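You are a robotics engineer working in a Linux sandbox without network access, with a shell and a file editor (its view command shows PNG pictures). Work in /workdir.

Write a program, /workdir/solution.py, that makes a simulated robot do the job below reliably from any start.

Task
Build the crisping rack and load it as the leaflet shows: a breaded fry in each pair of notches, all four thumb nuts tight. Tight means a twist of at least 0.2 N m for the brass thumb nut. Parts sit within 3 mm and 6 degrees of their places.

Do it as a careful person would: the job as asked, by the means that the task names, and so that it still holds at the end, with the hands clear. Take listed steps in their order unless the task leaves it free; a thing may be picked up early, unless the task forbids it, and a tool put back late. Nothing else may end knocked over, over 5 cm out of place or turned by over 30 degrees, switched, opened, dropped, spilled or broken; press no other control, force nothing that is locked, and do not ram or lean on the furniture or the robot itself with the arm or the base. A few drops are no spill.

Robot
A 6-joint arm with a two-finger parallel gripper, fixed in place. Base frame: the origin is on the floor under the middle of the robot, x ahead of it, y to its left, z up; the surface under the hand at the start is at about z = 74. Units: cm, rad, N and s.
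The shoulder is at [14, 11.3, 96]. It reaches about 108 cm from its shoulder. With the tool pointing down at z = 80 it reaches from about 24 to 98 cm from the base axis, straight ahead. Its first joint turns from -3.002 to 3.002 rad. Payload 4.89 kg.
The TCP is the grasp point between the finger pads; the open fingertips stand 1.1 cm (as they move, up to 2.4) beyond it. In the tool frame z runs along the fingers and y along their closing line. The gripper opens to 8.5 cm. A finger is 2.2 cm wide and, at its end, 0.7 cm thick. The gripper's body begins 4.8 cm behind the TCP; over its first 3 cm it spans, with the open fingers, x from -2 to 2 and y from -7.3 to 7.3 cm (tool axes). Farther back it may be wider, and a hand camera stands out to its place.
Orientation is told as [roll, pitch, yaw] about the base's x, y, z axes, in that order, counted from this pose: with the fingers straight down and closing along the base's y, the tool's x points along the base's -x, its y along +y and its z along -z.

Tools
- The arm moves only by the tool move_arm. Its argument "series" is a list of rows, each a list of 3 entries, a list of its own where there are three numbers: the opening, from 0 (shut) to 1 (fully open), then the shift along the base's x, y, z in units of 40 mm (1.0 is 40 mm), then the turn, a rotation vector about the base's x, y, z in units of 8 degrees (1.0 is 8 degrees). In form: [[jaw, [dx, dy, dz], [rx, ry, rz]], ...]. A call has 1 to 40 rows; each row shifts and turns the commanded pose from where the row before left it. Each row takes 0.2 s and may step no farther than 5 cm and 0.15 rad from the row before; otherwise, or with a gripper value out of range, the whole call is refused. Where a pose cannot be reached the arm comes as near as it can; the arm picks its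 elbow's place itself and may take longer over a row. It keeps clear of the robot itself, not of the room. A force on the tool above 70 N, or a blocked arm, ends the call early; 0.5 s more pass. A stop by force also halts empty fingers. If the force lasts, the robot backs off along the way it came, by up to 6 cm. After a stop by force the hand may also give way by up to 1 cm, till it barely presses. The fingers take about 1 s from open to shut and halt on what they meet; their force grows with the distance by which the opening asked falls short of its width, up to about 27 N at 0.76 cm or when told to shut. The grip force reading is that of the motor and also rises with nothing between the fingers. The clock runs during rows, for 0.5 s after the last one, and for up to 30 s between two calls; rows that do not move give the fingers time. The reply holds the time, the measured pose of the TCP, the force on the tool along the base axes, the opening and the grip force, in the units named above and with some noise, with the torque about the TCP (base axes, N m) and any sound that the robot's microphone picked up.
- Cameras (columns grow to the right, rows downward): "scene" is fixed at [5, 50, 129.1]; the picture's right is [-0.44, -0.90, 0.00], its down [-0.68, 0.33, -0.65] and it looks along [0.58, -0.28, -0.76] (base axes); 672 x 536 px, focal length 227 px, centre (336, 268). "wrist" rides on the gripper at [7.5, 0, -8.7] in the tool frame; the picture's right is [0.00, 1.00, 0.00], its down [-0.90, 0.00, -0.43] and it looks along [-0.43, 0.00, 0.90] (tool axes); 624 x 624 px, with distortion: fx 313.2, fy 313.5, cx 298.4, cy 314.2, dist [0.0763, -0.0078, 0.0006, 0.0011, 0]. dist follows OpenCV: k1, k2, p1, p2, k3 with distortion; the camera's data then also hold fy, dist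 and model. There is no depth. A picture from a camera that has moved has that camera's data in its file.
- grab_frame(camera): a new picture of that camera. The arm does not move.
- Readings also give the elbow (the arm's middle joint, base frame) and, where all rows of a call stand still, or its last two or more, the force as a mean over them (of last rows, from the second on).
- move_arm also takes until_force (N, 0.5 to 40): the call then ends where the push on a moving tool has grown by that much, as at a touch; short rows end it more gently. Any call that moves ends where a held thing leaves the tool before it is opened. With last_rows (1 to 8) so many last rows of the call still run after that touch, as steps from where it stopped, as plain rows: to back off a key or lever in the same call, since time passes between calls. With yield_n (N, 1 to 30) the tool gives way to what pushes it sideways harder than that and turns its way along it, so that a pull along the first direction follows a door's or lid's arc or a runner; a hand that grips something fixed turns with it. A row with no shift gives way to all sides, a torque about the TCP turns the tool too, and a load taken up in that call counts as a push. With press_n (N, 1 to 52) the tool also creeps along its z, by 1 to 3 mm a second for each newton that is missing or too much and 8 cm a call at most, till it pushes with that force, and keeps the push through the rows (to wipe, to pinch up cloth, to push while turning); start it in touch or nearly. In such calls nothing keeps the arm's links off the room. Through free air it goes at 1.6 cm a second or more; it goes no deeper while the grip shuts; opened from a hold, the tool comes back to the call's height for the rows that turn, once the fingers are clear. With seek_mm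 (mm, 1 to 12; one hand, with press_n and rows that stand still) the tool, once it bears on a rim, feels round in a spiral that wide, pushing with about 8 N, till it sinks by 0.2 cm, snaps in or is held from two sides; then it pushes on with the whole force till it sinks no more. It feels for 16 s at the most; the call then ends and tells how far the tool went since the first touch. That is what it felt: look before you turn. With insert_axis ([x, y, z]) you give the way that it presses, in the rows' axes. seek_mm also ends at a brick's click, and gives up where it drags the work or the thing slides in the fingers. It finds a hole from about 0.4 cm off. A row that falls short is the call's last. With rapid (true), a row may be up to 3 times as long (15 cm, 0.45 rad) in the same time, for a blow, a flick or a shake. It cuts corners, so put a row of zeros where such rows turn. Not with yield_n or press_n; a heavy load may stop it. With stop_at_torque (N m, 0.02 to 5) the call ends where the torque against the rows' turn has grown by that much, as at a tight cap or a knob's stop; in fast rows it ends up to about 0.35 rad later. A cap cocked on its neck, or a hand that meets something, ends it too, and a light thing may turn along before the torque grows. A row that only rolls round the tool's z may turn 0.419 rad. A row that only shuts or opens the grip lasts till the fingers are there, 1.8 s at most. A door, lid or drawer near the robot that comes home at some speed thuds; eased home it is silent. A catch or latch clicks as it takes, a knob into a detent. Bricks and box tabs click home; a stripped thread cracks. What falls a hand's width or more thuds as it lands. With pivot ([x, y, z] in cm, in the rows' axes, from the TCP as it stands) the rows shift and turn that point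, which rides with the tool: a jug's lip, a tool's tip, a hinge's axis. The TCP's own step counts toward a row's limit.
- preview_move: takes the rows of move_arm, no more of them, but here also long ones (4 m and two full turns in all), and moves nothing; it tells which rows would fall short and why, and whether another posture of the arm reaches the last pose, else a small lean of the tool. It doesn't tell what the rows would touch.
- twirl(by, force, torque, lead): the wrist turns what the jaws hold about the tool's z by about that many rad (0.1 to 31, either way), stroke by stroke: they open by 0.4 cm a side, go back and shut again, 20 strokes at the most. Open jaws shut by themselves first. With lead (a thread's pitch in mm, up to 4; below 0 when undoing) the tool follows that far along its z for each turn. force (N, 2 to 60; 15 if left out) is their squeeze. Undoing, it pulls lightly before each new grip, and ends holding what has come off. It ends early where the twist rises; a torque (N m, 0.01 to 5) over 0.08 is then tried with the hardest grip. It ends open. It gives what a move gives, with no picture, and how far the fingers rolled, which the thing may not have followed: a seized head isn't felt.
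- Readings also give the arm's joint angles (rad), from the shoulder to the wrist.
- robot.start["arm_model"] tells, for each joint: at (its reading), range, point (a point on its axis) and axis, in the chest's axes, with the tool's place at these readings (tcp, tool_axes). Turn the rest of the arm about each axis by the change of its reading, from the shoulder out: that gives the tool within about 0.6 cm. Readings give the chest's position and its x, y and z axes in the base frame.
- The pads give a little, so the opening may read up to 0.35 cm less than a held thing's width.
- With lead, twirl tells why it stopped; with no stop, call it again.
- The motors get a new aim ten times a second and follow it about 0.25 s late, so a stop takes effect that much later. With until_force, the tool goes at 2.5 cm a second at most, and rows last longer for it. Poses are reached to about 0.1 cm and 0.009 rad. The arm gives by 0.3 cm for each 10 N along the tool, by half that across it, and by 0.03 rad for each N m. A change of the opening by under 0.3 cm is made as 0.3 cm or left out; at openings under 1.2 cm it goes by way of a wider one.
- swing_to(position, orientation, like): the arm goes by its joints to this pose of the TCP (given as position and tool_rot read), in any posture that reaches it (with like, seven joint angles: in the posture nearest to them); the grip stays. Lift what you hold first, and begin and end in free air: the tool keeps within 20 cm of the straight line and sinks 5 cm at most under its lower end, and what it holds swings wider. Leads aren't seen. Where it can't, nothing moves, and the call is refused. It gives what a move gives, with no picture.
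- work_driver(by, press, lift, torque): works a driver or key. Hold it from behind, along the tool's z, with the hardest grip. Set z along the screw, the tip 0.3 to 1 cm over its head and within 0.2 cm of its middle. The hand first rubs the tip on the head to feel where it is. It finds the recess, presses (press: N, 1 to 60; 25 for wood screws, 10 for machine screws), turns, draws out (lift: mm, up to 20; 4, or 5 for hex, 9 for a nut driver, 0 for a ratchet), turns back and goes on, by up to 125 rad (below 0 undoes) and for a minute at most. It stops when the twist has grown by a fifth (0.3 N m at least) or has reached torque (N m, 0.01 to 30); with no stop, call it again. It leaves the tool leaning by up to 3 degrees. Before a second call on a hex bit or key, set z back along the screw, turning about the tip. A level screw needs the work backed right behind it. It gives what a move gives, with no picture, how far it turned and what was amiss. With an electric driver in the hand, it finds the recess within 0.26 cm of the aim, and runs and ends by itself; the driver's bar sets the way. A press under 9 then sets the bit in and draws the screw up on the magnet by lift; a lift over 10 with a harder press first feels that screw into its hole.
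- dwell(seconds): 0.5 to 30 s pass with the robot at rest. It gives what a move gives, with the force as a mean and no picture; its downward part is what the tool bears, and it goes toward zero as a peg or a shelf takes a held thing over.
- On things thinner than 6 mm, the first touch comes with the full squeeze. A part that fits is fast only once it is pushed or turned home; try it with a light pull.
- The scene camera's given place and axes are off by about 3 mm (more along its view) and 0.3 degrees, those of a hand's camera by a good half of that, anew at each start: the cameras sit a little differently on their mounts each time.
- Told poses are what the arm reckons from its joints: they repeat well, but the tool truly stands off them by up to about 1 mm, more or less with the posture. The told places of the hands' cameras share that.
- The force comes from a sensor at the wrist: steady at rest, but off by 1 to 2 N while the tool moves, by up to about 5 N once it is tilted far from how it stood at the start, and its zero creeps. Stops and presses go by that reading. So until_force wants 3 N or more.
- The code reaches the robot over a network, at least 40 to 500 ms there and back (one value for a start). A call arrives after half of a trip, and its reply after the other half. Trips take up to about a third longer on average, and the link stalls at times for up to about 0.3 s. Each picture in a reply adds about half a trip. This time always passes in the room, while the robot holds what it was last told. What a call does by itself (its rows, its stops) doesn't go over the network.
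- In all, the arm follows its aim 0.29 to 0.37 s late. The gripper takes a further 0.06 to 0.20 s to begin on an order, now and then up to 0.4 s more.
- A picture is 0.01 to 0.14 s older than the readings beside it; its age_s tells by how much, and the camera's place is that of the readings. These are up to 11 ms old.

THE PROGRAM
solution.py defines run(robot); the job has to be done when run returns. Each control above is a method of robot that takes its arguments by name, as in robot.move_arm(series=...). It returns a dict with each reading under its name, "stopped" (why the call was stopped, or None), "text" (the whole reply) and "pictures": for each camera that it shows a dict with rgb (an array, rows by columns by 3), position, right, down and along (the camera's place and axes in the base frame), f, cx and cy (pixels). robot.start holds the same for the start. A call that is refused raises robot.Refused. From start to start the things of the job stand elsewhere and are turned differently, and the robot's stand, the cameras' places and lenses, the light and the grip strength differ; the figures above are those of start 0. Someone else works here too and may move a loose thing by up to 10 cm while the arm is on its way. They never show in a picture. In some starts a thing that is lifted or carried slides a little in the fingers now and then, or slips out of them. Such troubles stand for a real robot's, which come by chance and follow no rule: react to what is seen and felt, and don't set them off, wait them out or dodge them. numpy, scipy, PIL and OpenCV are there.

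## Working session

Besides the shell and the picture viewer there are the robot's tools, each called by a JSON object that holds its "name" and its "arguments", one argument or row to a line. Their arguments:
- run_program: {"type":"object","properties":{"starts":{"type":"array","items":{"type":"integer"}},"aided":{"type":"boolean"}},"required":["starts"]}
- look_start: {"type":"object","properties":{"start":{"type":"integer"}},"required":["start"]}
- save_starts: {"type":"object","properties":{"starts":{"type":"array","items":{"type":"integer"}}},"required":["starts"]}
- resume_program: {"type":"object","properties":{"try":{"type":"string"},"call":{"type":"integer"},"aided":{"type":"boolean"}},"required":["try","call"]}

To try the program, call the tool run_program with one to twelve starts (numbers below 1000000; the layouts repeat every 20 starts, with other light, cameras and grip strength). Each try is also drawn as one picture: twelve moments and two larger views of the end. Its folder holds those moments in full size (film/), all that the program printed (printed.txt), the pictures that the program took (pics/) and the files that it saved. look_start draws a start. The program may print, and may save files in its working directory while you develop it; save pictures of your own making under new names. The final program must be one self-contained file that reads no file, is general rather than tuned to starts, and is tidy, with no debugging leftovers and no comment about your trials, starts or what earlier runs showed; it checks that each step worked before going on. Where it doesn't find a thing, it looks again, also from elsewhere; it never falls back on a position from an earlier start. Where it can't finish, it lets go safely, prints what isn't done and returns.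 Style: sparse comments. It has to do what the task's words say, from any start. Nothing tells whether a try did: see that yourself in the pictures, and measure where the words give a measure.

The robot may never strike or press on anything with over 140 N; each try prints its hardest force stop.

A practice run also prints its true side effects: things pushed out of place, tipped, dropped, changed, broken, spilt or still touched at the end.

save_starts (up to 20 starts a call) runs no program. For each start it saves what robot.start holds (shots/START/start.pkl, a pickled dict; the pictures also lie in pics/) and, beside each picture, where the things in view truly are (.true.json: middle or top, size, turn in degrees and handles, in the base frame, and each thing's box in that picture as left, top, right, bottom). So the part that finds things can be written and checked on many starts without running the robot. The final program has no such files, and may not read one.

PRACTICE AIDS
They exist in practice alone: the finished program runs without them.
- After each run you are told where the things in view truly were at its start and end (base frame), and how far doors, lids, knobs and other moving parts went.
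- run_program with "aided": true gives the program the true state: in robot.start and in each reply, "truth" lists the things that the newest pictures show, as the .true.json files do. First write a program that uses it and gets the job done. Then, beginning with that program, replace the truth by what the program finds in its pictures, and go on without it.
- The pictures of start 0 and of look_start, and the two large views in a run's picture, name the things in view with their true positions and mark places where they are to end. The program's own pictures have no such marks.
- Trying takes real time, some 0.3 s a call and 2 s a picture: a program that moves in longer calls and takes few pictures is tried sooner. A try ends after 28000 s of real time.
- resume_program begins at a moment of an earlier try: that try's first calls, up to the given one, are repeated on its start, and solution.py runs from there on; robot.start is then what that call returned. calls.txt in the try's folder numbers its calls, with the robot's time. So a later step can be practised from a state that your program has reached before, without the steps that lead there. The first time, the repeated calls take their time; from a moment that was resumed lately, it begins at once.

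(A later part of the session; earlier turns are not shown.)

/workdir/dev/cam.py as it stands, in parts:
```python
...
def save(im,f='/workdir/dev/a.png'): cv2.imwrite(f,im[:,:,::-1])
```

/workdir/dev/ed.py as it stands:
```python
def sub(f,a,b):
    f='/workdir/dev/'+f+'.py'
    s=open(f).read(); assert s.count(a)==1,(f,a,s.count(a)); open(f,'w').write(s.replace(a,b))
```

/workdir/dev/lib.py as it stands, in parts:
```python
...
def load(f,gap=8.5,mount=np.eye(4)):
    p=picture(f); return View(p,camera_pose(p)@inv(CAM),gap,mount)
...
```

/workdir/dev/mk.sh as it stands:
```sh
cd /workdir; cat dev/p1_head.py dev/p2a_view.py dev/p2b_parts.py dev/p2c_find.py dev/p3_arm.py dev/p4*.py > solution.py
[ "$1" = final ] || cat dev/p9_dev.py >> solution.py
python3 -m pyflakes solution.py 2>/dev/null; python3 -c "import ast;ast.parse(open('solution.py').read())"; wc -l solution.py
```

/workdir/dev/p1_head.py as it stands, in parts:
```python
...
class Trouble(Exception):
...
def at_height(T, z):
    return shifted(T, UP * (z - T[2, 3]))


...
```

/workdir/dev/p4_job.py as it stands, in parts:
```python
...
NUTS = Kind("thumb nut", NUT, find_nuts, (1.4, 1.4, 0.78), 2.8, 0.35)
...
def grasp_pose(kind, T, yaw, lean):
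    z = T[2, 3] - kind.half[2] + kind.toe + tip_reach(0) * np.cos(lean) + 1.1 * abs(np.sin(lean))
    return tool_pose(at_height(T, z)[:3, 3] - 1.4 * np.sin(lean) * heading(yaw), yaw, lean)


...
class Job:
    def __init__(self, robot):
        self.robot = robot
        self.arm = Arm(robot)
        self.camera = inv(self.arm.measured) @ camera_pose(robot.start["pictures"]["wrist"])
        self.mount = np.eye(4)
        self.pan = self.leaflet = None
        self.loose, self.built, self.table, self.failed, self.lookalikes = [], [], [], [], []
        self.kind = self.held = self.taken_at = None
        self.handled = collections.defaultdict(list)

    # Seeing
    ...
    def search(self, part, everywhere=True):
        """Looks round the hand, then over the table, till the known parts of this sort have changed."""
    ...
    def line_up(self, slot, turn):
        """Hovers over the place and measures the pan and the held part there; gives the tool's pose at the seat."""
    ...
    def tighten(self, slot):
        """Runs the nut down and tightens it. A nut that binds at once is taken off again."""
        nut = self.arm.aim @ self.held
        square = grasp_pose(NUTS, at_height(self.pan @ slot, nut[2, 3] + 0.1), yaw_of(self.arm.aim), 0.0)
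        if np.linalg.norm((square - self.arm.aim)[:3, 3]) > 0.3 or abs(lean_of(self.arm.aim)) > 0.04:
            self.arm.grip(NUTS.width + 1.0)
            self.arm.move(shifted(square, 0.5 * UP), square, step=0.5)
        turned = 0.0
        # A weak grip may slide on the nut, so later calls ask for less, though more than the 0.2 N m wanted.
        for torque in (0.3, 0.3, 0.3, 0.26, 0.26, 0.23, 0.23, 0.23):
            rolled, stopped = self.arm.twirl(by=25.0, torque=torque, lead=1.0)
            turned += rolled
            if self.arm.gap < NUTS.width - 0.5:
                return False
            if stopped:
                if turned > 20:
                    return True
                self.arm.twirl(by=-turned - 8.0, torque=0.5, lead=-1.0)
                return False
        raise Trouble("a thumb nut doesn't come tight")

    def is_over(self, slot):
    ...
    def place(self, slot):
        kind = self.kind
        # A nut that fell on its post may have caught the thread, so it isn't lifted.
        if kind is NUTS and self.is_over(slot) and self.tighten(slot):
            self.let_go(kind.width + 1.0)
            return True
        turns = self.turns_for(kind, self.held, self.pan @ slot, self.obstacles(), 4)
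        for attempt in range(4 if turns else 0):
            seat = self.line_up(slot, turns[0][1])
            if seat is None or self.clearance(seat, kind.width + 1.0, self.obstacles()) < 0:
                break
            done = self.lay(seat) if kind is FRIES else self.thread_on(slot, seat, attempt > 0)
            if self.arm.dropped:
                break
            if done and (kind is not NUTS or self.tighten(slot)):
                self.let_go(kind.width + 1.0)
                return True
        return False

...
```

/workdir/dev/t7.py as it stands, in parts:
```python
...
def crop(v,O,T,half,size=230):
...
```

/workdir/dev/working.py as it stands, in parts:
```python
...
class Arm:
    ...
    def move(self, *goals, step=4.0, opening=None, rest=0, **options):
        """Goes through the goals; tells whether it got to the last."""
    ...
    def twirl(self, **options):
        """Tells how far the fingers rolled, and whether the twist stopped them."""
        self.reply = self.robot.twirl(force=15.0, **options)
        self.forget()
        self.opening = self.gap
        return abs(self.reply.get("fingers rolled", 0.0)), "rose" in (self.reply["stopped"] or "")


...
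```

View /workdir/runs/044_start502/film.png

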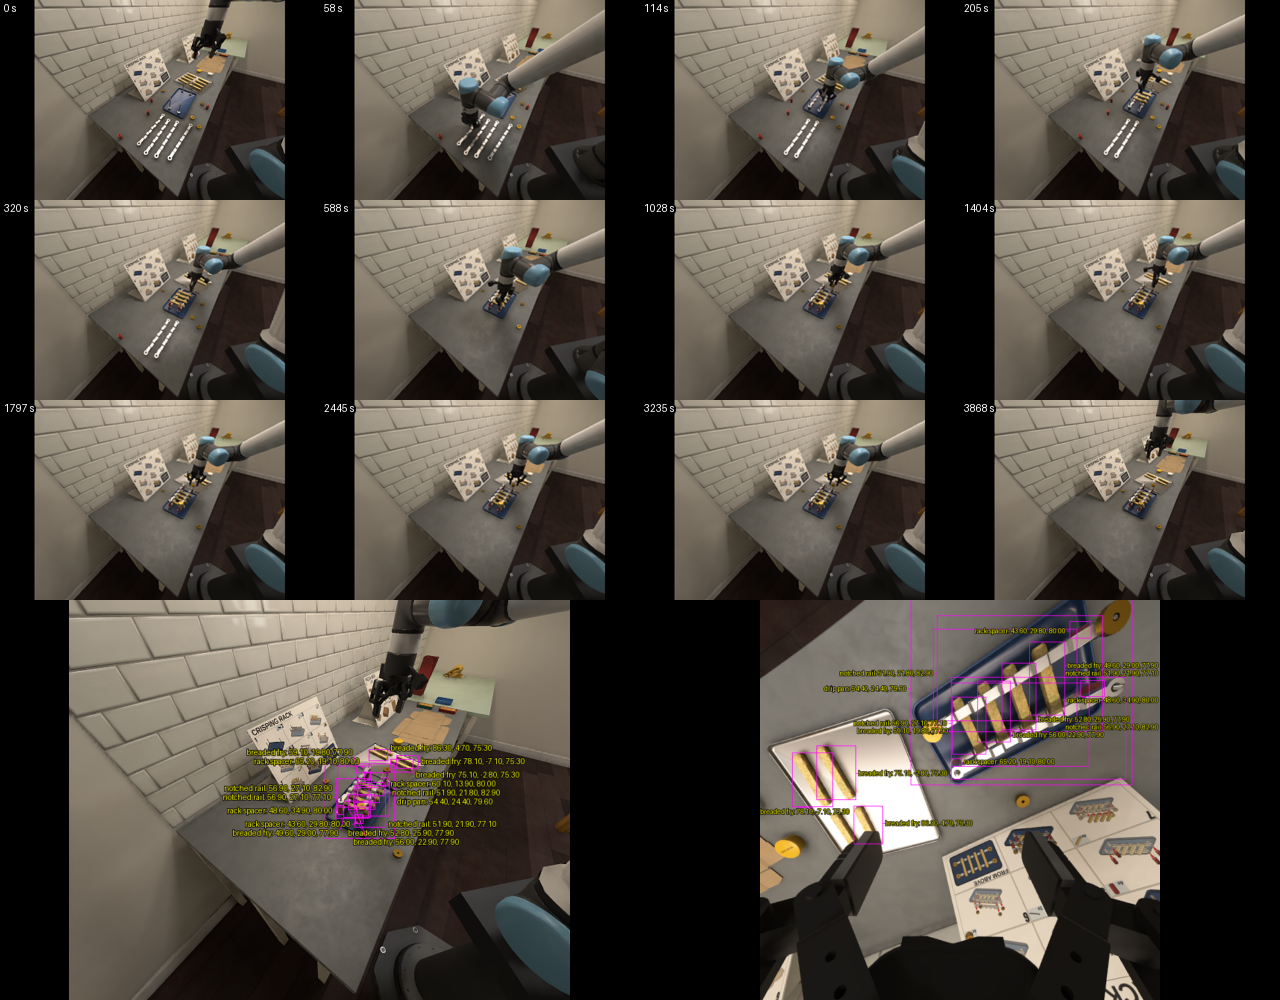

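```bash
cd /workdir && sed -n 186,282p runs/044_start502/calls.txt | tr '\n' ';' ; echo; ls runs/044_start502/pics | sed -n 60,130p | tr '\n' ' '; cat dev/p9_dev.py; cat dev/rec.sh
```

```text
186 440.0 s move_arm;187 440.4 s grab_frame;188 443.6 s move_arm;189 445.7 s move_arm;190 447.9 s move_arm;191 450.6 s move_arm;192 453.0 s move_arm;193 453.4 s grab_frame;194 455.2 s move_arm;195 457.1 s move_arm;196 522.7 s twirl;197 587.7 s twirl;198 622.5 s twirl;199 624.1 s move_arm;200 625.6 s move_arm;201 626.0 s grab_frame;202 629.4 s move_arm;203 629.9 s grab_frame;204 632.9 s move_arm;205 634.9 s move_arm;206 637.2 s move_arm;207 639.8 s move_arm;208 642.6 s move_arm;209 643.0 s grab_frame;210 644.8 s move_arm;211 646.5 s move_arm;212 647.8 s move_arm;213 649.2 s move_arm;214 649.6 s grab_frame;215 651.5 s move_arm;216 653.3 s move_arm;217 719.2 s twirl;218 781.8 s twirl;219 811.6 s twirl;220 812.8 s move_arm;221 814.9 s move_arm;222 815.3 s grab_frame;223 817.1 s move_arm;224 819.1 s move_arm;225 821.3 s move_arm;226 823.1 s move_arm;227 849.1 s twirl;228 908.2 s twirl;229 909.6 s move_arm;230 913.6 s move_arm;231 914.0 s grab_frame;232 915.8 s move_arm;233 916.2 s grab_frame;234 917.9 s move_arm;235 919.8 s move_arm;236 921.2 s move_arm;237 924.9 s move_arm;238 926.9 s move_arm;239 930.1 s move_arm;240 932.2 s move_arm;241 934.4 s move_arm;242 936.4 s move_arm;243 940.4 s move_arm;244 940.9 s grab_frame;245 945.1 s move_arm;246 945.5 s grab_frame;247 948.1 s move_arm;248 948.6 s grab_frame;249 954.8 s move_arm;250 955.2 s grab_frame;251 963.8 s move_arm;252 965.0 s move_arm;253 967.0 s move_arm;254 969.2 s move_arm;255 1028.1 s twirl;256 1094.7 s twirl;257 1096.2 s move_arm;258 1100.4 s move_arm;259 1100.9 s grab_frame;260 1104.8 s move_arm;261 1106.8 s move_arm;262 1110.0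 s move_arm;263 1111.9 s move_arm;264 1114.1 s move_arm;265 1116.3 s move_arm;266 1120.3 s move_arm;267 1120.8 s grab_frame;268 1125.0 s move_arm;269 1125.5 s grab_frame;270 1128.1 s move_arm;271 1128.5 s grab_frame;272 1134.7 s move_arm;273 1135.2 s grab_frame;274 1144.1 s move_arm;275 1145.3 s move_arm;276 1147.3 s move_arm;277 1149.5 s move_arm;278 1219.6 s twirl;279 1287.2 s twirl;280 1288.7 s move_arm;281 1292.9 s move_arm;282 1293.3 s grab_frame;
128_wrist.png 131_wrist.json 131_wrist.png 137_wrist.json 137_wrist.png 143_wrist.json 143_wrist.png 146_wrist.json 146_wrist.png 152_wrist.json 152_wrist.png 158_wrist.json 158_wrist.png 160_wrist.json 160_wrist.png 167_wrist.json 167_wrist.png 173_wrist.json 173_wrist.png 175_wrist.json 175_wrist.png 177_wrist.json 177_wrist.png 180_wrist.json 180_wrist.png 182_wrist.json 182_wrist.png 189_wrist.json 189_wrist.png 194_wrist.json 194_wrist.png 196_wrist.json 196_wrist.png 203_wrist.json 203_wrist.png 208_wrist.json 208_wrist.png 211_wrist.json 211_wrist.png 218_wrist.json 218_wrist.png 223_wrist.json 223_wrist.png 225_wrist.json 225_wrist.png 232_wrist.json 232_wrist.png 243_wrist.json 243_wrist.png 245_wrist.json 245_wrist.png 251_wrist.json 251_wrist.png 256_wrist.json 256_wrist.png 266_wrist.json 266_wrist.png 277_wrist.json 277_wrist.png 279_wrist.json 279_wrist.png 290_wrist.json 290_wrist.png 292_wrist.json 292_wrist.png 294_wrist.json 294_wrist.png 296_wrist.json 296_wrist.png 308_wrist.json 308_wrist.png 

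import time as _time, json as _json, traceback as _tb
_out = open('log.txt', 'w')
_depth = [0]
def _fmt(x):
    if isinstance(x, np.ndarray) and x.shape == (4, 4):
        e = Rotation.from_matrix(x[:3, :3] @ (FINGERS_DOWN if x[2, 2] < 0 else np.eye(3))).as_euler('xyz')
        return '<%.2f %.2f %.2f|%.3f %.3f %.3f>' % (*x[:3, 3], *e)
    if isinstance(x, np.bool_): return str(bool(x))
    if isinstance(x, Thing): return '%s%s' % (x.kind.name, _fmt(x.T))
    if isinstance(x, Kind): return x.name
    if isinstance(x, View): return 'view'
    if isinstance(x, (float, np.floating)): return '%.2f' % x
    if isinstance(x, Grasp): return 'grasp(%.2f %s %.1f %s)' % (x.cost, _fmt(x.tool), x.gap, x.kind.name)
    if isinstance(x, (list, tuple)): return '(' + ' '.join(_fmt(y) for y in x[:6]) + ')'
    if isinstance(x, np.ndarray): return np.array2string(x, precision=2, suppress_small=True)[:70]
    return str(x)[:60]
def _log(*a):
    _out.write(' ' * _depth[0] + ' '.join(str(x) for x in a) + '\n'); _out.flush()
def _wrap(cls, name, extra=None, enter=False):
    if not hasattr(cls, name): return
    f = getattr(cls, name)
    def g(self, *a, **k):
        if enter: _log('>', name, *map(_fmt, a))
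        _depth[0] += enter
        try: r = f(self, *a, **k)
        finally: _depth[0] -= enter
        _log('<' if enter else '=', name, *([] if enter else map(_fmt, a)), *([k] if k else []), '->', _fmt(r), extra(self) if extra else '')
        return r
    setattr(cls, name, g)
_spent = {}; _known = []
class _Robot:
    def __init__(self, robot): self.r = robot; self.n = 0; self.start = robot.start; self.Refused = robot.Refused; self.pic = 0
    def __getattr__(self, name):
        def call(**k):
            self.n += 1
            t0 = _time.time()
            r = getattr(self.r, name)(**k)
            _spent[name] = _spent.get(name, 0) + _time.time() - t0
            if name == 'twirl' and 'fingers rolled' not in r: _log('KEYS', list(r))
            if name == 'grab_frame':
                _log('#%d' % self.n, 'picture', k['camera'])
                T = r.get('truth') or []
                if isinstance(T, dict): T = T.get('things') or [x for v in T.values() for x in (v.get('things', []) if isinstance(v, dict) else v)]
                for t in T:
                    key = np.array(t['centre'] + [t['tilt'] / 10])
                    if not any(n == t['name'] and np.abs(key - c).max() < 0.15 for n, c in _known):
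                        _known.append((t['name'], key))
                        if self.n > 21: _log('TRUE', t['name'], t['centre'], t['yaw'], t['tilt'])
            elif 'position' in r:
                o = {a: b for a, b in k.items() if a != 'series'}
                notes = [l for l in r['text'].split('\n') if not l.startswith(('time', 'position', 'tool_rot', 'ft_force', 'torque', 'finger_gap', 'grip_force', 'joint', 'elbow', 'chest', 'mean'))]
                _log('#%d' % self.n, name, len(k.get('series', [])), o or '', 't', r['time'], r['position'], r['tool_rot'], 'F', r['ft_force'], 'gap', r['finger_gap'], r['grip_force'], ' | '.join(notes)[:330])
            return r
        return call
_fit = fit
_last = [None]
def fit(*a):
    r = _fit(*a); _last[0] = r
    return r
_best = best_fit
def best_fit(*a):
    r = _best(*a); _last[0] = r
    return r
_sup = lambda j: 'sup %.2f seen %.2f' % _last[0][1:]
for _n in ('fill', 'pick', 'place', 'survey', 'search', 'spot_pan', 'thread_on', 'put_down', 'line_up', 'tighten', 'review', 'check', 'lay', 'withdraw'): _wrap(Job, _n, enter=True)
_wrap(Job, 'see_held', lambda j: _sup(j) + ' held ' + _fmt(j.held) + ' at ' + _fmt(j.arm.measured @ j.held))
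_wrap(Job, 'follow_pan', lambda j: _sup(j) + ' ' + _fmt(j.pan)); _wrap(Job, 'seated', _sup); _wrap(Job, 'lower'); _wrap(Job, 'choose'); _wrap(Job, 'close_in'); _wrap(Job, 'examine')
_take = Job.take_stock
def _t(self, *a, **k):
    r = _take(self, *a, **k); _log('stock', len(r), 'of', ''.join(sorted(t.kind.name[0] for t in self.loose if not t.kind.becomes)), *[_fmt(t) for t in r if t.kind.becomes]); return r
Job.take_stock = _t
_survey = Job.survey
def _s(self):
    _survey(self); _log('mount', _fmt(self.mount), 'pan', _fmt(self.pan), 'leaflet', self.leaflet and _fmt(self.leaflet.frame))
    import pickle; pickle.dump((self.mount, self.pan, self.camera), open('cal.pkl', 'wb'))
    for t in self.loose: _log('  ', _fmt(t), t.sightings)
Job.survey = _s
_run = run
def run(robot):
    t = _time.time()
    try: _run(_Robot(robot))
    except Exception: _log(_tb.format_exc()); print(_tb.format_exc()[-600:])
    _log('real', _time.time() - t, _spent, _time.process_time())
for r in "$@"; do echo == $r; awk '/^UPSET edge/{f=1} f' runs/$r/log.txt | grep -E "UPSET|BAD|^ stock|< pick.*False|= lower.*3.50|left the|reach|examine|Error" | sed -E 's/; the commanded.*//; s/the force on the tool changed.*/force/; s/ t [0-9.]+ / /; s/0.000 0.000 //g; s/ffffffffrrrr//' | cut -c1-130; done
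```

```bash
cd /workdir && cp solution.py dev/final_044.py && cat > solution.py <<'E'
def run(robot):
    print(robot.start["text"])
    for k in range(3):
        r = robot.twirl(by=25.0, torque=0.3, lead=1.0, force=15.0)
        print(k, {a: b for a, b in r.items() if a in ("position", "tool_rot", "finger_gap", "fingers rolled", "stopped", "time", "torque", "ft_force")})
        print(r["text"][-420:])
    robot.grab_frame(camera="wrist")
E
python3 - <<'E'
import json,glob,re
from PIL import Image
fs=sorted(glob.glob('/workdir/runs/044_start502/pics/*_wrist.png'))
print(len(fs))
calls=[l.split() for l in open('/workdir/runs/044_start502/calls.txt')]
g=[int(c[0]) for c in calls if c[-1]=='grab_frame']
print(list(zip(g[1:],[f[-13:-10] for f in fs]))[50:80])
E
```

```text
143
[(201, '232'), (203, '243'), (209, '245'), (214, '251'), (222, '256'), (231, '266'), (233, '277'), (244, '279'), (246, '290'), (248, '292'), (250, '294'), (259, '296'), (267, '308'), (269, '316'), (271, '318'), (273, '320'), (282, '322'), (290, '333'), (292, '341'), (294, '343'), (296, '345'), (305, '347'), (313, '358'), (315, '366'), (317, '368'), (319, '370'), (328, '372'), (336, '382'), (338, '391'), (340, '393')]
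```

{"name": "resume_program", "arguments": {
  "try": "044_start502",
  "call": 216,
  "aided": true
}}

```text
start 502: the program ran to its end; ended at 798 s after 4 calls; force stops 0; side effects: rack nut3 is still touched; picture: runs/045_start502/film.png
truly, at the start (base frame, cm): drip pan middle [54.5, 24.5, 79.6], turned -43.0 degrees; notched rail middle [25.1, 34.1, 74.9], turned -49.0 degrees; rack spacer middle [58.5, 47.0, 76.0], turned 143.0 degrees; notched rail middle [28.0, 41.1, 74.9], turned -44.0 degrees; rack spacer middle [32.8, 67.6, 76.0], turned 106.0 degrees; notched rail middle [30.3, 46.1, 74.9], turned -43.0 degrees; rack spacer middle [46.9, 50.6, 76.0], turned 105.0 degrees; notched rail middle [35.2, 49.1, 74.9], turned -46.0 degrees; rack spacer middle [44.3, 7.7, 76.0], turned -143.0 degrees; breaded fry middle [69.3, 5.9, 75.3], turned -54.0 degrees; breaded fry middle [72.2, 1.6, 75.3], turned -58.0 degrees; breaded fry middle [75.1, -2.8, 75.3], turned -55.0 degrees; breaded fry middle [78.1, -7.1, 75.3], turned -59.0 degrees; breaded fry middle [80.5, 13.4, 75.3], turned -57.0 degrees; breaded fry middle [83.4, 9.0, 75.3], turned -53.0 degrees; breaded fry middle [86.3, 4.7, 75.3], turned -58.0 degrees
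truly, at the end (base frame, cm): drip pan middle [54.4, 24.4, 79.6], turned -44.0 degrees; notched rail middle [51.9, 21.9, 77.1], turned -44.0 degrees; rack spacer middle [48.6, 34.9, 80.0], turned 160.0 degrees; notched rail middle [56.9, 27.1, 82.9], turned -44.0 degrees; rack spacer middle [65.2, 19.1, 80.0], turned 92.0 degrees; notched rail middle [52.0, 21.8, 82.9], turned 136.0 degrees; rack spacer middle [43.6, 29.7, 80.0], turned 113.0 degrees; notched rail middle [56.9, 27.0, 77.1], turned 136.0 degrees; rack spacer middle [60.1, 13.8, 80.0], turned -81.0 degrees; breaded fry middle [59.1, 19.8, 77.9], turned -44.0 degrees; breaded fry middle [52.8, 25.9, 77.9], turned -44.0 degrees; breaded fry middle [75.1, -2.8, 75.3], turned -55.0 degrees; breaded fry middle [78.1, -7.1, 75.3], turned -59.0 degrees; breaded fry middle [56.0, 22.9, 77.9], turned -44.0 degrees; breaded fry middle [49.6, 29.0, 77.9], turned -43.0 degrees; breaded fry middle [86.3, 4.7, 75.3], turned -58.0 degrees
time: 653.3
position: [60.29, 13.93, 87.56]
tool_rot: [0.0, -0.002, 0.815]
ft_force: [-3.4, 2.1, -1.5]
torque: [0.05, 0.21, 0.03]
finger_gap: 2.66
grip_force: 43.6
joint angles: [0.009, 0.33, 0.0, 1.915, 2.244, 1.569, -0.806]
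elbow: [19.79, 0.78, 136.2]
joints allow a turn about the tool's z of: [3.84, -2.269]
chest position: [-0.01, -0.0, 95.99]
chest axes: [[1.0, 0.0, 0.0], [0.0, 1.0, 0.0], [0.0, 0.0, 1.0]]
stopped in row 4: the force on the tool changed by as much as was asked; the commanded pose now lies on the row's line, as far along as the tool got
0 {'stopped': None, 'time': 719.3, 'position': [60.24, 13.91, 87.64], 'tool_rot': [-0.009, 0.005, -2.674], 'ft_force': [0.7, 0.1, -0.3], 'torque': [-0.02, 0.09, 0.02], 'finger_gap': 4.07, 'fingers rolled': 19.199}
time: 719.3
position: [60.24, 13.91, 87.64]
tool_rot: [-0.009, 0.005, -2.674]
ft_force: [0.7, 0.1, -0.3]
mean force: [0.5, 0.01, -0.35]
torque: [-0.02, 0.09, 0.02]
finger_gap: 4.07
grip_force: 0.0
joint angles: [0.005, 0.326, 0.0, 1.918, 2.244, 1.56, 2.679]
elbow: [19.62, 0.8, 136.29]
chest position: [-0.02, -0.0, 95.99]
chest axes: [[1.0, 0.0, 0.0], [0.0, 1.0, 0.0], [0.0, 0.0, 1.0]]
fingers rolled: 19.199
strokes: 7
1 {'stopped': None, 'time': 782.5, 'position': [60.18, 13.94, 87.51], 'tool_rot': [0.012, 0.002, -2.676], 'ft_force': [0.6, -0.5, 0.6], 'torque': [0.05, 0.1, 0.02], 'finger_gap': 4.07, 'fingers rolled': 15.708}
time: 782.5
position: [60.18, 13.94, 87.51]
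tool_rot: [0.012, 0.002, -2.676]
ft_force: [0.6, -0.5, 0.6]
mean force: [0.5, -0.34, 0.54]
torque: [0.05, 0.1, 0.02]
finger_gap: 4.07
grip_force: 0.2
joint angles: [0.016, 0.328, 0.0, 1.922, 2.257, 1.581, 2.69]
elbow: [19.68, 0.9, 136.2]
chest position: [-0.02, -0.0, 95.99]
chest axes: [[1.0, 0.0, 0.0], [0.0, 1.0, 0.0], [0.0, 0.0, 1.0]]
fingers rolled: 15.708
strokes: 6
2 {'stopped': 'the grip shut on nothing', 'time': 797.6, 'position': [60.22, 14.05, 87.83], 'tool_rot': [-0.006, -0.003, 0.468], 'ft_force': [0.0, -0.1, 1.6], 'torque': [0.05, 0.12, 0.02], 'finger_gap': 0.0, 'fingers rolled': 0.0}
97.6
position: [60.22, 14.05, 87.83]
tool_rot: [-0.006, -0.003, 0.468]
ft_force: [0.0, -0.1, 1.6]
torque: [0.05, 0.12, 0.02]
finger_gap: 0.0
grip_force: 35.7
joint angles: [0.012, 0.325, 0.0, 1.916, 2.244, 1.573, -0.456]
elbow: [19.49, 0.9, 136.3]
chest position: [-0.02, -0.0, 95.99]
chest axes: [[1.0, 0.0, 0.0001], [0.0, 1.0, 0.0], [-0.0001, 0.0, 1.0]]
fingers rolled: 0.0
strokes: 0
stopped: the grip shut on nothing
```

```bash
cd /workdir && python3 - <<'E'
from PIL import Image, ImageDraw
import json
names=['243','245','251','256','266','277','279','290','292','294','296','308']
W=420
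im=Image.new('RGB',(W*4,W*3))
for k,n in enumerate(names):
    p=Image.open(f'runs/044_start502/pics/{n}_wrist.png').convert('RGB').crop((100,150,524,574)).resize((W,W))
    ImageDraw.Draw(p).text((5,5),n,fill=(255,255,0))
    im.paste(p,((k%4)*W,(k//4)*W))
    print(n,json.load(open(f'runs/044_start502/pics/{n}_wrist.json'))['position'])
im.save('dev/a.jpg',quality=90)
E
grep -h -B6 -A8 "> tighten" runs/039_start18/log.txt | cut -c1-200 | head -50
```

```text
243 [36.46, 27.7, 97.53]
245 [41.4, 9.24, 97.58]
251 [55.34, 8.64, 98.02]
256 [55.27, 8.46, 98.06]
266 [55.17, 8.4, 98.07]
277 [55.81, 9.24, 98.58]
279 [56.6, 10.25, 98.54]
290 [58.77, 15.3, 104.3]
292 [58.78, 12.55, 108.27]
294 [60.72, 16.92, 103.74]
296 [70.87, 14.72, 110.73]
308 [55.12, 8.46, 98.0]
  #202 move_arm 1  t 415.6 [48.74, 29.72, 89.34] [0.005, 0.002, 0.264] F [0.1, 0.6, 0.6] gap 4.35 0.1 
  #203 move_arm 5 {'until_force': 4.0} t 417.5 [48.75, 29.74, 87.17] [0.005, 0.002, 0.264] F [-0.1, -0.7, 1.7] gap 4.35 0.0 
  = lower <48.71 29.67 87.22|0.000 0.000 0.260> 4.00 -> 0.00 
  #204 move_arm 3  t 419.5 [48.78, 29.62, 87.19] [-0.007, 0.0, 0.263] F [-0.1, -3.7, 1.6] gap 2.59 42.0 
 < pick -> True 
 > place <11.50 3.60 10.58|0.000 0.000 0.000>
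  > tighten <11.50 3.60 10.58|0.000 0.000 0.000>
   #205 twirl 0 {'force': 15.0, 'by': 25.0, 'torque': 0.3, 'lead': 1.0} t 486.2 [48.73, 29.59, 86.95] [-0.009, 0.011, -2.349] F [-0.8, -0.1, -0.1] gap 3.87 0.1 fingers rolled: 18.326 | strokes: 7
   #206 twirl 0 {'force': 15.0, 'by': 25.0, 'torque': 0.3, 'lead': 1.0} t 552.6 [48.73, 29.57, 86.79] [-0.007, 0.014, -2.337] F [-0.9, 0.3, 0.3] gap 3.87 0.1 fingers rolled: 15.708 | strokes: 6
   #207 twirl 0 {'force': 15.0, 'by': 25.0, 'torque': 0.3, 'lead': 1.0} t 590.9 [48.77, 29.58, 86.74] [0.011, -0.002, 0.344] F [-0.2, 0.0, 1.1] gap 3.87 0.0 fingers rolled: 4.363 | strokes: 4 | stoppe
  < tighten -> True 
  #208 move_arm 3  t 592.3 [48.77, 29.58, 86.74] [0.011, -0.002, 0.344] F [0.0, 0.1, 1.2] gap 3.87 0.0 
 < place -> True 
 #209 move_arm 2  t 593.6 [48.78, 29.6, 88.84] [0.011, -0.004, 0.344] F [-0.9, -0.6, 0.4] gap 3.87 0.0 
 #210 picture wrist
--
  < line_up -> <64.91 13.27 86.62|-0.000 -0.013 0.784> 
  > thread_on <-11.50 3.60 10.58|0.000 0.000 0.000> <64.91 13.27 86.62|-0.000 -0.013 0.784> False
   #219 move_arm 2  t 610.3 [64.92, 13.3, 88.74] [-0.003, -0.012, 0.784] F [0.3, -0.1, 0.1] gap 2.59 41.4 
   #220 move_arm 4 {'until_force': 8.0} t 612.0 [64.93, 13.28, 87.21] [-0.003, -0.012, 0.784] F [-0.3, -0.6, 1.1] gap 2.59 41.5 stopped in row 4: the force on the tool changed by as much as was asked;
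   = lower <64.91 13.27 86.72|-0.000 -0.013 0.784> 8.00 -> 0.49 
  < thread_on -> True 
  > tighten <-11.50 3.60 10.58|0.000 0.000 0.000>
   #221 twirl 0 {'force': 15.0, 'by': 25.0, 'torque': 0.3, 'lead': 1.0} t 681.1 [65.0, 13.33, 87.12] [-0.007, 0.01, -2.689] F [-0.4, 0.0, 0.5] gap 3.87 0.0 fingers rolled: 19.199 | strokes: 7
   #222 twirl 0 {'force': 15.0, 'by': 25.0, 'torque': 0.3, 'lead': 1.0} t 748.2 [64.95, 13.32, 86.99] [0.002, 0.009, -2.684] F [0.2, -0.2, 0.2] gap 3.87 0.1 fingers rolled: 15.708 | strokes: 6
   #223 twirl 0 {'force': 15.0, 'by': 25.0, 'torque': 0.3, 'lead': 1.0} t 784.5 [64.98, 13.34, 87.0] [0.0, -0.014, 0.096] F [-0.3, -0.7, 0.5] gap 3.87 0.0 fingers rolled: 3.159 | strokes: 4 | stopped:
  < tighten -> True 
  #224 move_arm 3  t 786.0 [64.98, 13.34, 87.0] [0.0, -0.014, 0.096] F [-0.2, -0.8, 0.5] gap 3.87 0.0 
 < place -> True 
 #225 move_arm 1  t 787.0 [64.94, 13.33, 88.82] [0.0, -0.014, 0.096] F [0.0, -0.6, 0.3] gap 3.87 0.0 
 #226 picture wrist
--
  #249 move_arm 1  t 835.4 [53.77, 34.8, 89.25] [0.005, 0.002, 0.523] F [-0.7, -0.7, 0.6] gap 4.35 0.1 
  #250 move_arm 5 {'until_force': 4.0} t 837.2 [53.81, 34.8, 87.1] [0.005, 0.002, 0.523] F [-0.2, -0.5, 0.6] gap 4.35 0.1 
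  = lower <53.81 34.77 87.19|0.000 0.000 0.522> 4.00 -> 0.00 
  #251 move_arm 3  t 839.3 [53.86, 34.71, 87.13] [-0.004, 0.002, 0.522] F [1.0, -3.8, 1.6] gap 2.69 41.6 
 < pick -> True 
 > place <11.50 -3.60 10.58|0.000 0.000 0.000>
  > tighten <11.50 -3.60 10.58|0.000 0.000 0.000>
   #252 twirl 0 {'force': 15.0, 'by': 25.0, 'torque': 0.3, 'lead': 1.0} t 906.3 [53.9, 34.7, 86.94] [-0.014, 0.0, -2.271] F [0.2, -0.5, 0.7] gap 4.08 0.0 fingers rolled: 18.5 | strokes: 7
   #253 twirl 0 {'force': 15.0, 'by': 25.0, 'torque': 0.3, 'lead': 1.0} t 972.1 [53.86, 34.69, 86.81] [-0.014, -0.005, -2.255] F [-1.0, -0.4, 0.9] gap 4.08 0.1 fingers rolled: 15.708 | strokes: 6
   #254 twirl 0 {'force': 15.0, 'by': 25.0, 'torque': 0.3, 'lead': 1.0} t 1009.0 [53.87, 34.71, 86.81] [0.011, 0.0, 1.013] F [-0.5, -0.6, 1.0] gap 4.08 0.1 fingers rolled: 3.927 | strokes: 4 | stopped
  < tighten -> True 
  #255 move_arm 3  t 1010.4 [53.87, 34.71, 86.82] [0.011, 0.0, 1.013] F [-0.4, -0.7, 1.2] gap 3.81 0.1 
 < place -> True 
 #256 move_arm 2  t 1011.7 [53.88, 34.69, 88.84] [0.011, 0.0, 1.013] F [0.1, -0.7, 0.5] gap 3.81 0.0 
 #257 picture wrist
--
  < line_up -> <70.06 18.41 86.59|-0.000 -0.014 0.784> 
  > thread_on <-11.50 -3.60 10.58|0.000 0.000 0.000> <70.06 18.41 86.59|-0.000 -0.014 0.784> False
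```

View /workdir/dev/a.jpg

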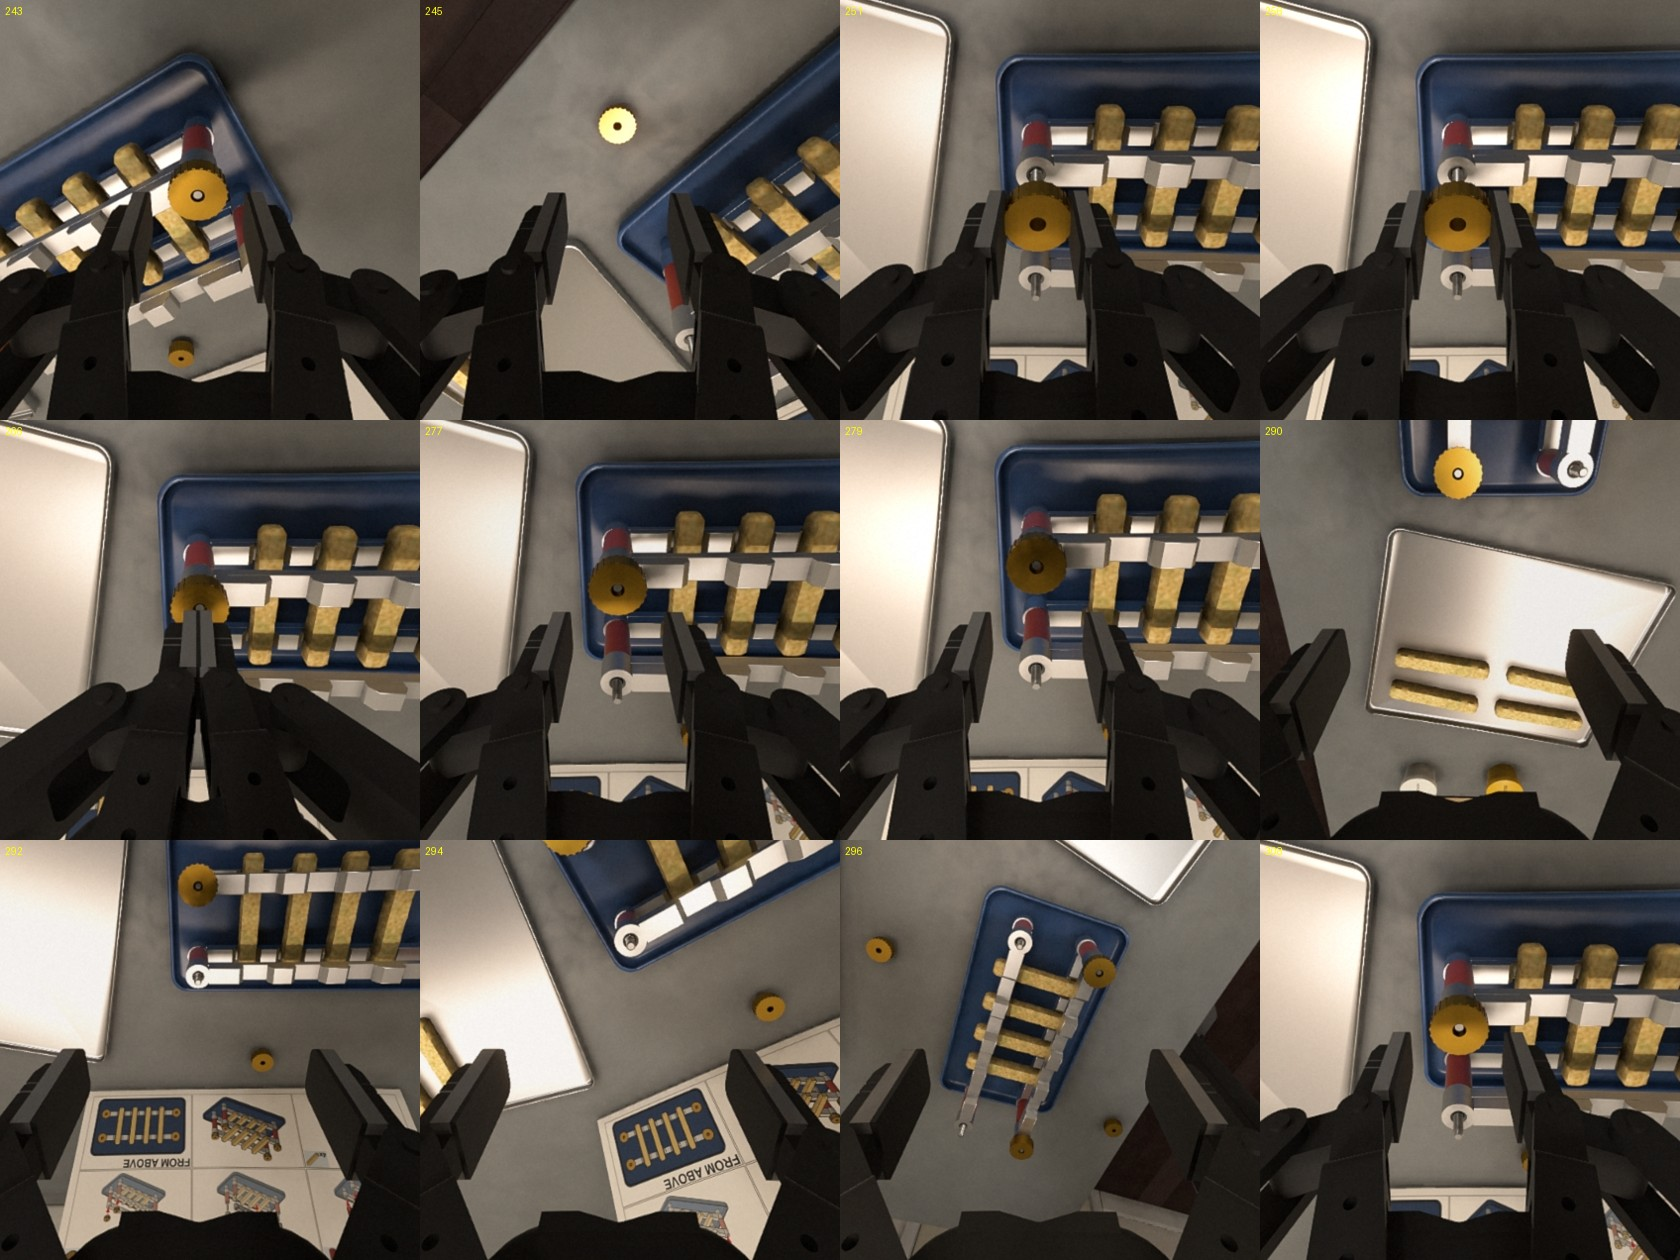

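```bash
cd /workdir && grep -h -E "twirl" runs/0[23]*/log.txt | grep -v "lead': -1" | python3 -c "
import sys,re,numpy as np
z=[];
for l in sys.stdin:
    m=re.search(r't [\d.]+ \[[-\d.]+, [-\d.]+, ([\d.]+)\].*rolled: ([\d.]+)',l)
    if m: z.append((float(m[1]),float(m[2]),'stopped' in l))
z=np.array(z)
for name,s in (('first',(z[:,1]>17)&(z[:,2]==0)),('second',(z[:,1]<17)&(z[:,2]==0)),('last',z[:,2]==1)):
    print(name,s.sum(),np.percentile(z[s,0],[0,5,25,50,75,95,100]).round(2))
"
grep -h -A1 "8.00 ->" runs/0[23]*/log.txt | head -0
grep -h -B2 "> tighten" runs/0[23]*/log.txt | grep "= lower" | sed 's/.*-> //' | sort -n | uniq -c | tr '\n' ';'
```

```text
first 132 [86.53 86.78 86.89 86.94 87.   87.08 87.21]
second 133 [86.23 86.53 86.66 86.75 86.83 86.95 87.07]
last 132 [86.16 86.5  86.62 86.72 86.81 86.93 87.09]
      1 0.00 ;      1 0.33 ;      2 0.36 ;      1 0.41 ;      4 0.43 ;      5 0.44 ;      7 0.45 ;      6 0.46 ;     17 0.47 ;     13 0.48 ;     16 0.49 ;     13 0.50 ;      7 0.51 ;     12 0.52 ;      7 0.53 ;      2 0.54 ;      3 0.55 ;      2 0.56 ;      1 0.72 ;
```

```bash
cd /workdir && cp -r dev/p4_job.py dev/p4_job.044.bak && mv dev/p4_job.044.bak dev/bak4/ && python3 - <<'E'
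exec(open('/workdir/dev/ed.py').read())
sub('p4_job','''        turned = 0.0
        # A weak grip may slide on the nut, so later calls ask for less, though more than the 0.2 N m wanted.
        for torque in (0.3, 0.3, 0.3, 0.26, 0.26, 0.23, 0.23, 0.23):
            rolled, stopped = self.arm.twirl(by=25.0, torque=torque, lead=1.0)
            turned += rolled
            if self.arm.gap < NUTS.width - 0.5:
                return False
            if stopped:
                if turned > 20:
                    return True
                self.arm.twirl(by=-turned - 8.0, torque=0.5, lead=-1.0)
                return False
        raise Trouble("a thumb nut doesn't come tight")
''','''        post, low = tuple(slot[:2, 3]), grasp_pose(NUTS, self.pan @ slot, 0.0, 0.0)[2, 3] + 0.4
        # A weak grip may slide on the nut, so later calls ask for less, though more than the 0.2 N m wanted.
        for torque in (0.3, 0.3, 0.3, 0.26, 0.26, 0.23, 0.23, 0.23):
            rolled, stopped = self.arm.twirl(by=25.0, torque=torque, lead=1.0)
            self.turned[post] += rolled
            if self.arm.gap < NUTS.width - 0.5:
                return False
            if stopped and self.turned[post] > 20:
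                return True
            if stopped:
                self.unscrew(self.turned.pop(post) + 8.0)
                return False
            # The hand follows the nut down only in part.
            if self.arm.aim[2, 3] > low + 0.15:
                self.arm.move(at_height(self.arm.aim, low), step=0.5)
        raise Trouble("a thumb nut doesn't come tight")

    def unscrew(self, angle):
        for _ in range(3):
            angle -= self.arm.twirl(by=-angle, torque=0.5, lead=-1.0)[0]
            if angle < 1.0 or self.arm.gap < NUTS.width + 0.25:
                break
''')
sub('p4_job','''        self.handled = collections.defaultdict(list)
''','''        self.handled, self.turned = collections.defaultdict(list), collections.defaultdict(float)
''')
sub('p4_job','''        for attempt in range(4 if turns else 0):
            seat = self.line_up(slot, turns[0][1])
''','''        for attempt in range(4 if turns else 0):
            seat = self.line_up(slot, turns[0][1]) if abs(self.arm.gap - kind.width) < 0.7 else None
''')
E
sh dev/mk.sh && grep -n "def place" -A24 solution.py; grep -h -E "lead': -1" runs/*/log.txt | head -5 | cut -c1-300
```

```text
1653 solution.py
886:    def place(self):
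887-        return self.T[:3, 3]
888-
889-    @property
890-    def roll(self):
891-        """How far a rail is to be rolled. One that doesn't lie flat on the table is only moved there."""
892-        return (self.kind.roll or 0.0) * (self.place[2] < self.kind.level + 0.35)
893-
894-    def update(self, kind, T):
895-        roll = np.arctan2(T[2, 1], T[2, 2])
896-        kind, T = TOPPLING_RAILS if abs(roll) > 0.3 else kind, T @ pose(roll=-roll)
897-        if kind is STRAY_RAILS and abs(T[2, 3] - kind.level) + 11.5 * abs(T[2, 0]) < 0.4:
898-            kind, T = RAILS, at_height(pose(T[:3, 3], yaw_of(T)), kind.level)
899-        self.kind, self.T, self.sightings = kind, T, self.sightings + 1
900-
901-    def shuts_out(self, kind, T):
902-        """Whether a part of this kind can't lie at that pose as well."""
903-        if kind.long and self.kind.long:
904-            ends = apply(inv(self.T) @ T, [(-8, 0, 0), (8, 0, 0)])
905-            return np.abs(ends[:, 1]).max() < 1.5 and abs(ends[:, 0].mean()) < 20
906-        if self.kind is FRIES and kind.part is NUTS:
907-            return (np.abs(apply(inv(self.T), T[:3, 3])[:2]) < (6.0, 1.8)).all()
908-        return kind.long == self.kind.long and apart(self.place, T[:3, 3]) < (1.6 if kind is self.kind else 2.3)
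909-
910-
--
1461:    def place(self, slot):
1462-        kind = self.kind
1463-        # A nut that fell on its post may have caught the thread, so it isn't lifted.
1464-        if kind is NUTS and self.is_over(slot) and self.tighten(slot):
1465-            self.let_go(kind.width + 1.0)
1466-            return True
1467-        turns = self.turns_for(kind, self.held, self.pan @ slot, self.obstacles(), 4)
1468-        for attempt in range(4 if turns else 0):
1469-            seat = self.line_up(slot, turns[0][1]) if abs(self.arm.gap - kind.width) < 0.7 else None
1470-            if seat is None or self.clearance(seat, kind.width + 1.0, self.obstacles()) < 0:
1471-                break
1472-            done = self.lay(seat) if kind is FRIES else self.thread_on(slot, seat, attempt > 0)
1473-            if self.arm.dropped:
1474-                break
1475-            if done and (kind is not NUTS or self.tighten(slot)):
1476-                self.let_go(kind.width + 1.0)
1477-                return True
1478-        return False
1479-
1480-    def check(self, kind, slot, view=None, fell=False):
1481-        """Tells whether the part sits in its place. One that sits badly is noted as loose again.
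1482-
1483-        So is a nut or a fry that merely fell there.
1484-        """
1485-        goal, found = self.pan @ slot, None
```

{"name": "run_program", "arguments": {
  "starts": [502],
  "aided": true
}}

```text
start 502: the program ran to its end; ended at 1322 s after 317 calls; force stops 0; side effects: none; picture: runs/046_start502/film.png
truly, at the start (base frame, cm): drip pan middle [54.5, 24.5, 79.6], turned -43.0 degrees; notched rail middle [25.1, 34.1, 74.9], turned -49.0 degrees; rack spacer middle [58.5, 47.0, 76.0], turned 143.0 degrees; notched rail middle [28.0, 41.1, 74.9], turned -44.0 degrees; rack spacer middle [32.8, 67.6, 76.0], turned 106.0 degrees; notched rail middle [30.3, 46.1, 74.9], turned -43.0 degrees; rack spacer middle [46.9, 50.6, 76.0], turned 105.0 degrees; notched rail middle [35.2, 49.1, 74.9], turned -46.0 degrees; rack spacer middle [44.3, 7.7, 76.0], turned -143.0 degrees; breaded fry middle [69.3, 5.9, 75.3], turned -54.0 degrees; breaded fry middle [72.2, 1.6, 75.3], turned -58.0 degrees; breaded fry middle [75.1, -2.8, 75.3], turned -55.0 degrees; breaded fry middle [78.1, -7.1, 75.3], turned -59.0 degrees; breaded fry middle [80.5, 13.4, 75.3], turned -57.0 degrees; breaded fry middle [83.4, 9.0, 75.3], turned -53.0 degrees; breaded fry middle [86.3, 4.7, 75.3], turned -58.0 degrees
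truly, at the end (base frame, cm): drip pan middle [54.5, 24.5, 79.6], turned -43.0 degrees; notched rail middle [52.1, 21.9, 77.1], turned -43.0 degrees; rack spacer middle [48.6, 35.0, 80.0], turned 160.0 degrees; notched rail middle [57.0, 27.2, 82.9], turned -43.0 degrees; rack spacer middle [65.4, 19.3, 80.0], turned 92.0 degrees; notched rail middle [52.1, 21.9, 82.9], turned 137.0 degrees; rack spacer middle [43.7, 29.7, 80.0], turned 115.0 degrees; notched rail middle [57.0, 27.1, 77.1], turned 137.0 degrees; rack spacer middle [60.4, 14.0, 80.0], turned -81.0 degrees; breaded fry middle [59.4, 20.0, 77.9], turned -43.0 degrees; breaded fry middle [52.9, 26.1, 77.9], turned -43.0 degrees; breaded fry middle [56.1, 23.0, 83.7], turned -43.0 degrees; breaded fry middle [52.9, 26.0, 83.7], turned -43.0 degrees; breaded fry middle [56.1, 22.9, 77.9], turned -43.0 degrees; breaded fry middle [49.8, 29.0, 77.9], turned -43.0 degrees; breaded fry middle [59.3, 19.9, 83.7], turned -43.0 degrees
The rack is built, tightened and loaded.
```

```bash
cd /workdir; uptime; tail -1 runs/046_start502/log.txt; awk '/> fill thumb nut/{n++} n==2' runs/046_start502/log.txt | cut -c1-230 | head -70; ps aux --sort=-%cpu | head -5
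```

```text
 19:26:25 up 18:35,  0 users,  load average: 0.00, 0.00, 0.00
real 1834.2054402828217 {'grab_frame': 137.33197140693665, 'move_arm': 604.7789533138275, 'twirl': 1054.4746890068054} 41.052022574
> fill thumb nut (<-11.50 -3.60 10.58|0.000 0.000 0.000> <-11.50 3.60 10.58|0.000 0.000 0.000> <11.50 -3.60 10.58|0.000 0.000 0.000>)
 = choose thumb nut (<-11.50 -3.60 10.58|0.000 0.000 0.000> <-11.50 3.60 10.58|0.000 0.000 0.000> <11.50 -3.60 10.58|0.000 0.000 0.000>) -> (thumb nut<48.76 9.24 74.78|0.000 0.000 0.000> <-11.50 3.60 10.58|0.000 0.000 0.000>) 
 > pick thumb nut<48.76 9.24 74.78|0.000 0.000 0.000> <-11.50 3.60 10.58|0.000 0.000 0.000>
  #211 move_arm 9  t 645.1 [48.74, 9.22, 88.83] [0.0, -0.004, 0.0] F [0.4, -0.4, -0.2] gap 4.29 0.1 
  #212 picture wrist
  stock 1 of ffffttt
  = close_in thumb nut<48.79 9.22 74.78|0.000 0.000 0.000> <-11.50 3.60 10.58|0.000 0.000 0.000> -> grasp(-2.12 <48.79 9.22 76.77|0.000 0.000 0.000> 4.3 thumb nut) 
  #213 move_arm 7  t 648.6 [48.78, 9.24, 78.97] [0.0, 0.002, 0.0] F [0.6, -0.3, 0.2] gap 4.29 0.1 
  #214 move_arm 5 {'until_force': 4.0} t 650.7 [48.82, 9.24, 76.76] [0.0, 0.002, 0.0] F [0.4, -0.3, 0.1] gap 4.29 0.0 
  = lower <48.79 9.22 76.77|0.000 0.000 0.000> 4.00 -> 0.00 
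  #215 move_arm 3  t 652.9 [48.81, 9.24, 76.78] [0.0, 0.0, 0.0] F [0.6, 0.0, 0.8] gap 2.66 43.7 
 < pick -> True 
 > place <-11.50 3.60 10.58|0.000 0.000 0.000>
  > line_up <-11.50 3.60 10.58|0.000 0.000 0.000> 4.71
   #216 move_arm 8  t 655.5 [48.75, 9.23, 89.25] [0.0, 0.002, 0.0] F [0.6, -0.1, -0.8] gap 2.66 43.9 
   #217 move_arm 9  t 658.3 [60.5, 14.14, 89.21] [0.0, -0.001, 0.824] F [0.4, -0.2, -0.5] gap 2.66 43.9 
   #218 picture wrist
   = see_held view -> True sup 1.00 seen 0.75 held <-0.04 0.02 1.98|-0.000 -0.002 0.000> at <60.51 14.19 87.23|0.000 -0.003 0.824>
   = follow_pan view -> True sup 0.95 seen 0.39 <54.53 24.57 74.00|0.000 0.000 2.389>
  < line_up -> <60.45 14.04 86.56|-0.000 0.002 0.818> 
  > thread_on <-11.50 3.60 10.58|0.000 0.000 0.000> <60.45 14.04 86.56|-0.000 0.002 0.818> False
   #219 move_arm 2  t 660.4 [60.47, 14.06, 88.58] [-0.002, -0.001, 0.824] F [0.3, -0.3, 0.1] gap 2.66 44.3 
   #220 move_arm 4 {'until_force': 8.0} t 662.4 [60.52, 14.13, 87.16] [-0.002, -0.001, 0.824] F [1.2, -0.4, 0.2] gap 2.66 43.2 stopped in row 4: the force on the tool changed by as much as was asked; the commanded pose now lies on
   = lower <60.45 14.04 86.66|-0.000 0.002 0.818> 8.00 -> 0.50 
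  < thread_on -> True 
  > tighten <-11.50 3.60 10.58|0.000 0.000 0.000>
   #221 twirl 0 {'force': 15.0, 'by': 25.0, 'torque': 0.3, 'lead': 1.0} t 729.4 [60.48, 14.09, 86.78] [0.004, 0.0, -2.676] F [0.7, -0.4, 0.4] gap 4.07 0.0 fingers rolled: 19.199 | strokes: 7
   #222 twirl 0 {'force': 15.0, 'by': 25.0, 'torque': 0.3, 'lead': 1.0} t 792.7 [60.52, 14.08, 86.55] [-0.017, 0.002, -2.681] F [0.4, -0.1, 0.2] gap 4.07 0.1 fingers rolled: 15.708 | strokes: 6
   #223 twirl 0 {'force': 15.0, 'by': 25.0, 'torque': 0.3, 'lead': 1.0} t 827.4 [60.45, 14.09, 86.53] [0.005, 0.005, 0.014] F [0.8, -0.4, 0.7] gap 4.07 0.1 fingers rolled: 3.159 | strokes: 4 | stopped: the twist at the wrist rose 
  < tighten -> True 
  #224 move_arm 3  t 829.0 [60.45, 14.09, 86.53] [0.005, 0.005, 0.014] F [0.7, -0.4, 0.8] gap 3.81 0.1 
 < place -> True 
 #225 move_arm 2  t 830.4 [60.4, 14.1, 88.81] [0.005, 0.005, 0.014] F [1.4, -0.4, 0.3] gap 3.81 0.1 
 #226 picture wrist
 > check thumb nut <-11.50 3.60 10.58|0.000 0.000 0.000> view
  = follow_pan view -> True sup 0.95 seen 0.29 <54.54 24.61 74.00|0.000 0.000 2.390>
  = seated view thumb nut <-11.50 3.60 10.58|0.000 0.000 0.000> -> (True <60.49 14.13 84.60|0.000 0.000 2.390>) sup 0.97 seen 1.00
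 < check -> True 
< fill -> <-11.50 3.60 10.58|0.000 0.000 0.000> 
USER       PID %CPU %MEM    VSZ   RSS TTY      STAT START   TIME COMMAND
root         1  0.3  0.3  66624 14492 ?        S<Ll 00:50   4:20 /process_api --firecracker-init --addr 0.0.0.0:2024 --max-ws-buffer-size 32768 --block-local-connections --log-vsock-port 5002 --control-vsock-port 5001 --listen-vsock-port 2024 --tcp-readiness-only --auth-required
root     13011  0.2  0.0      0     0 ?        I    18:32   0:06 [kdamond.0]
root        43  0.0  0.0      0     0 ?        SN   00:50   0:08 [khugepaged]
```

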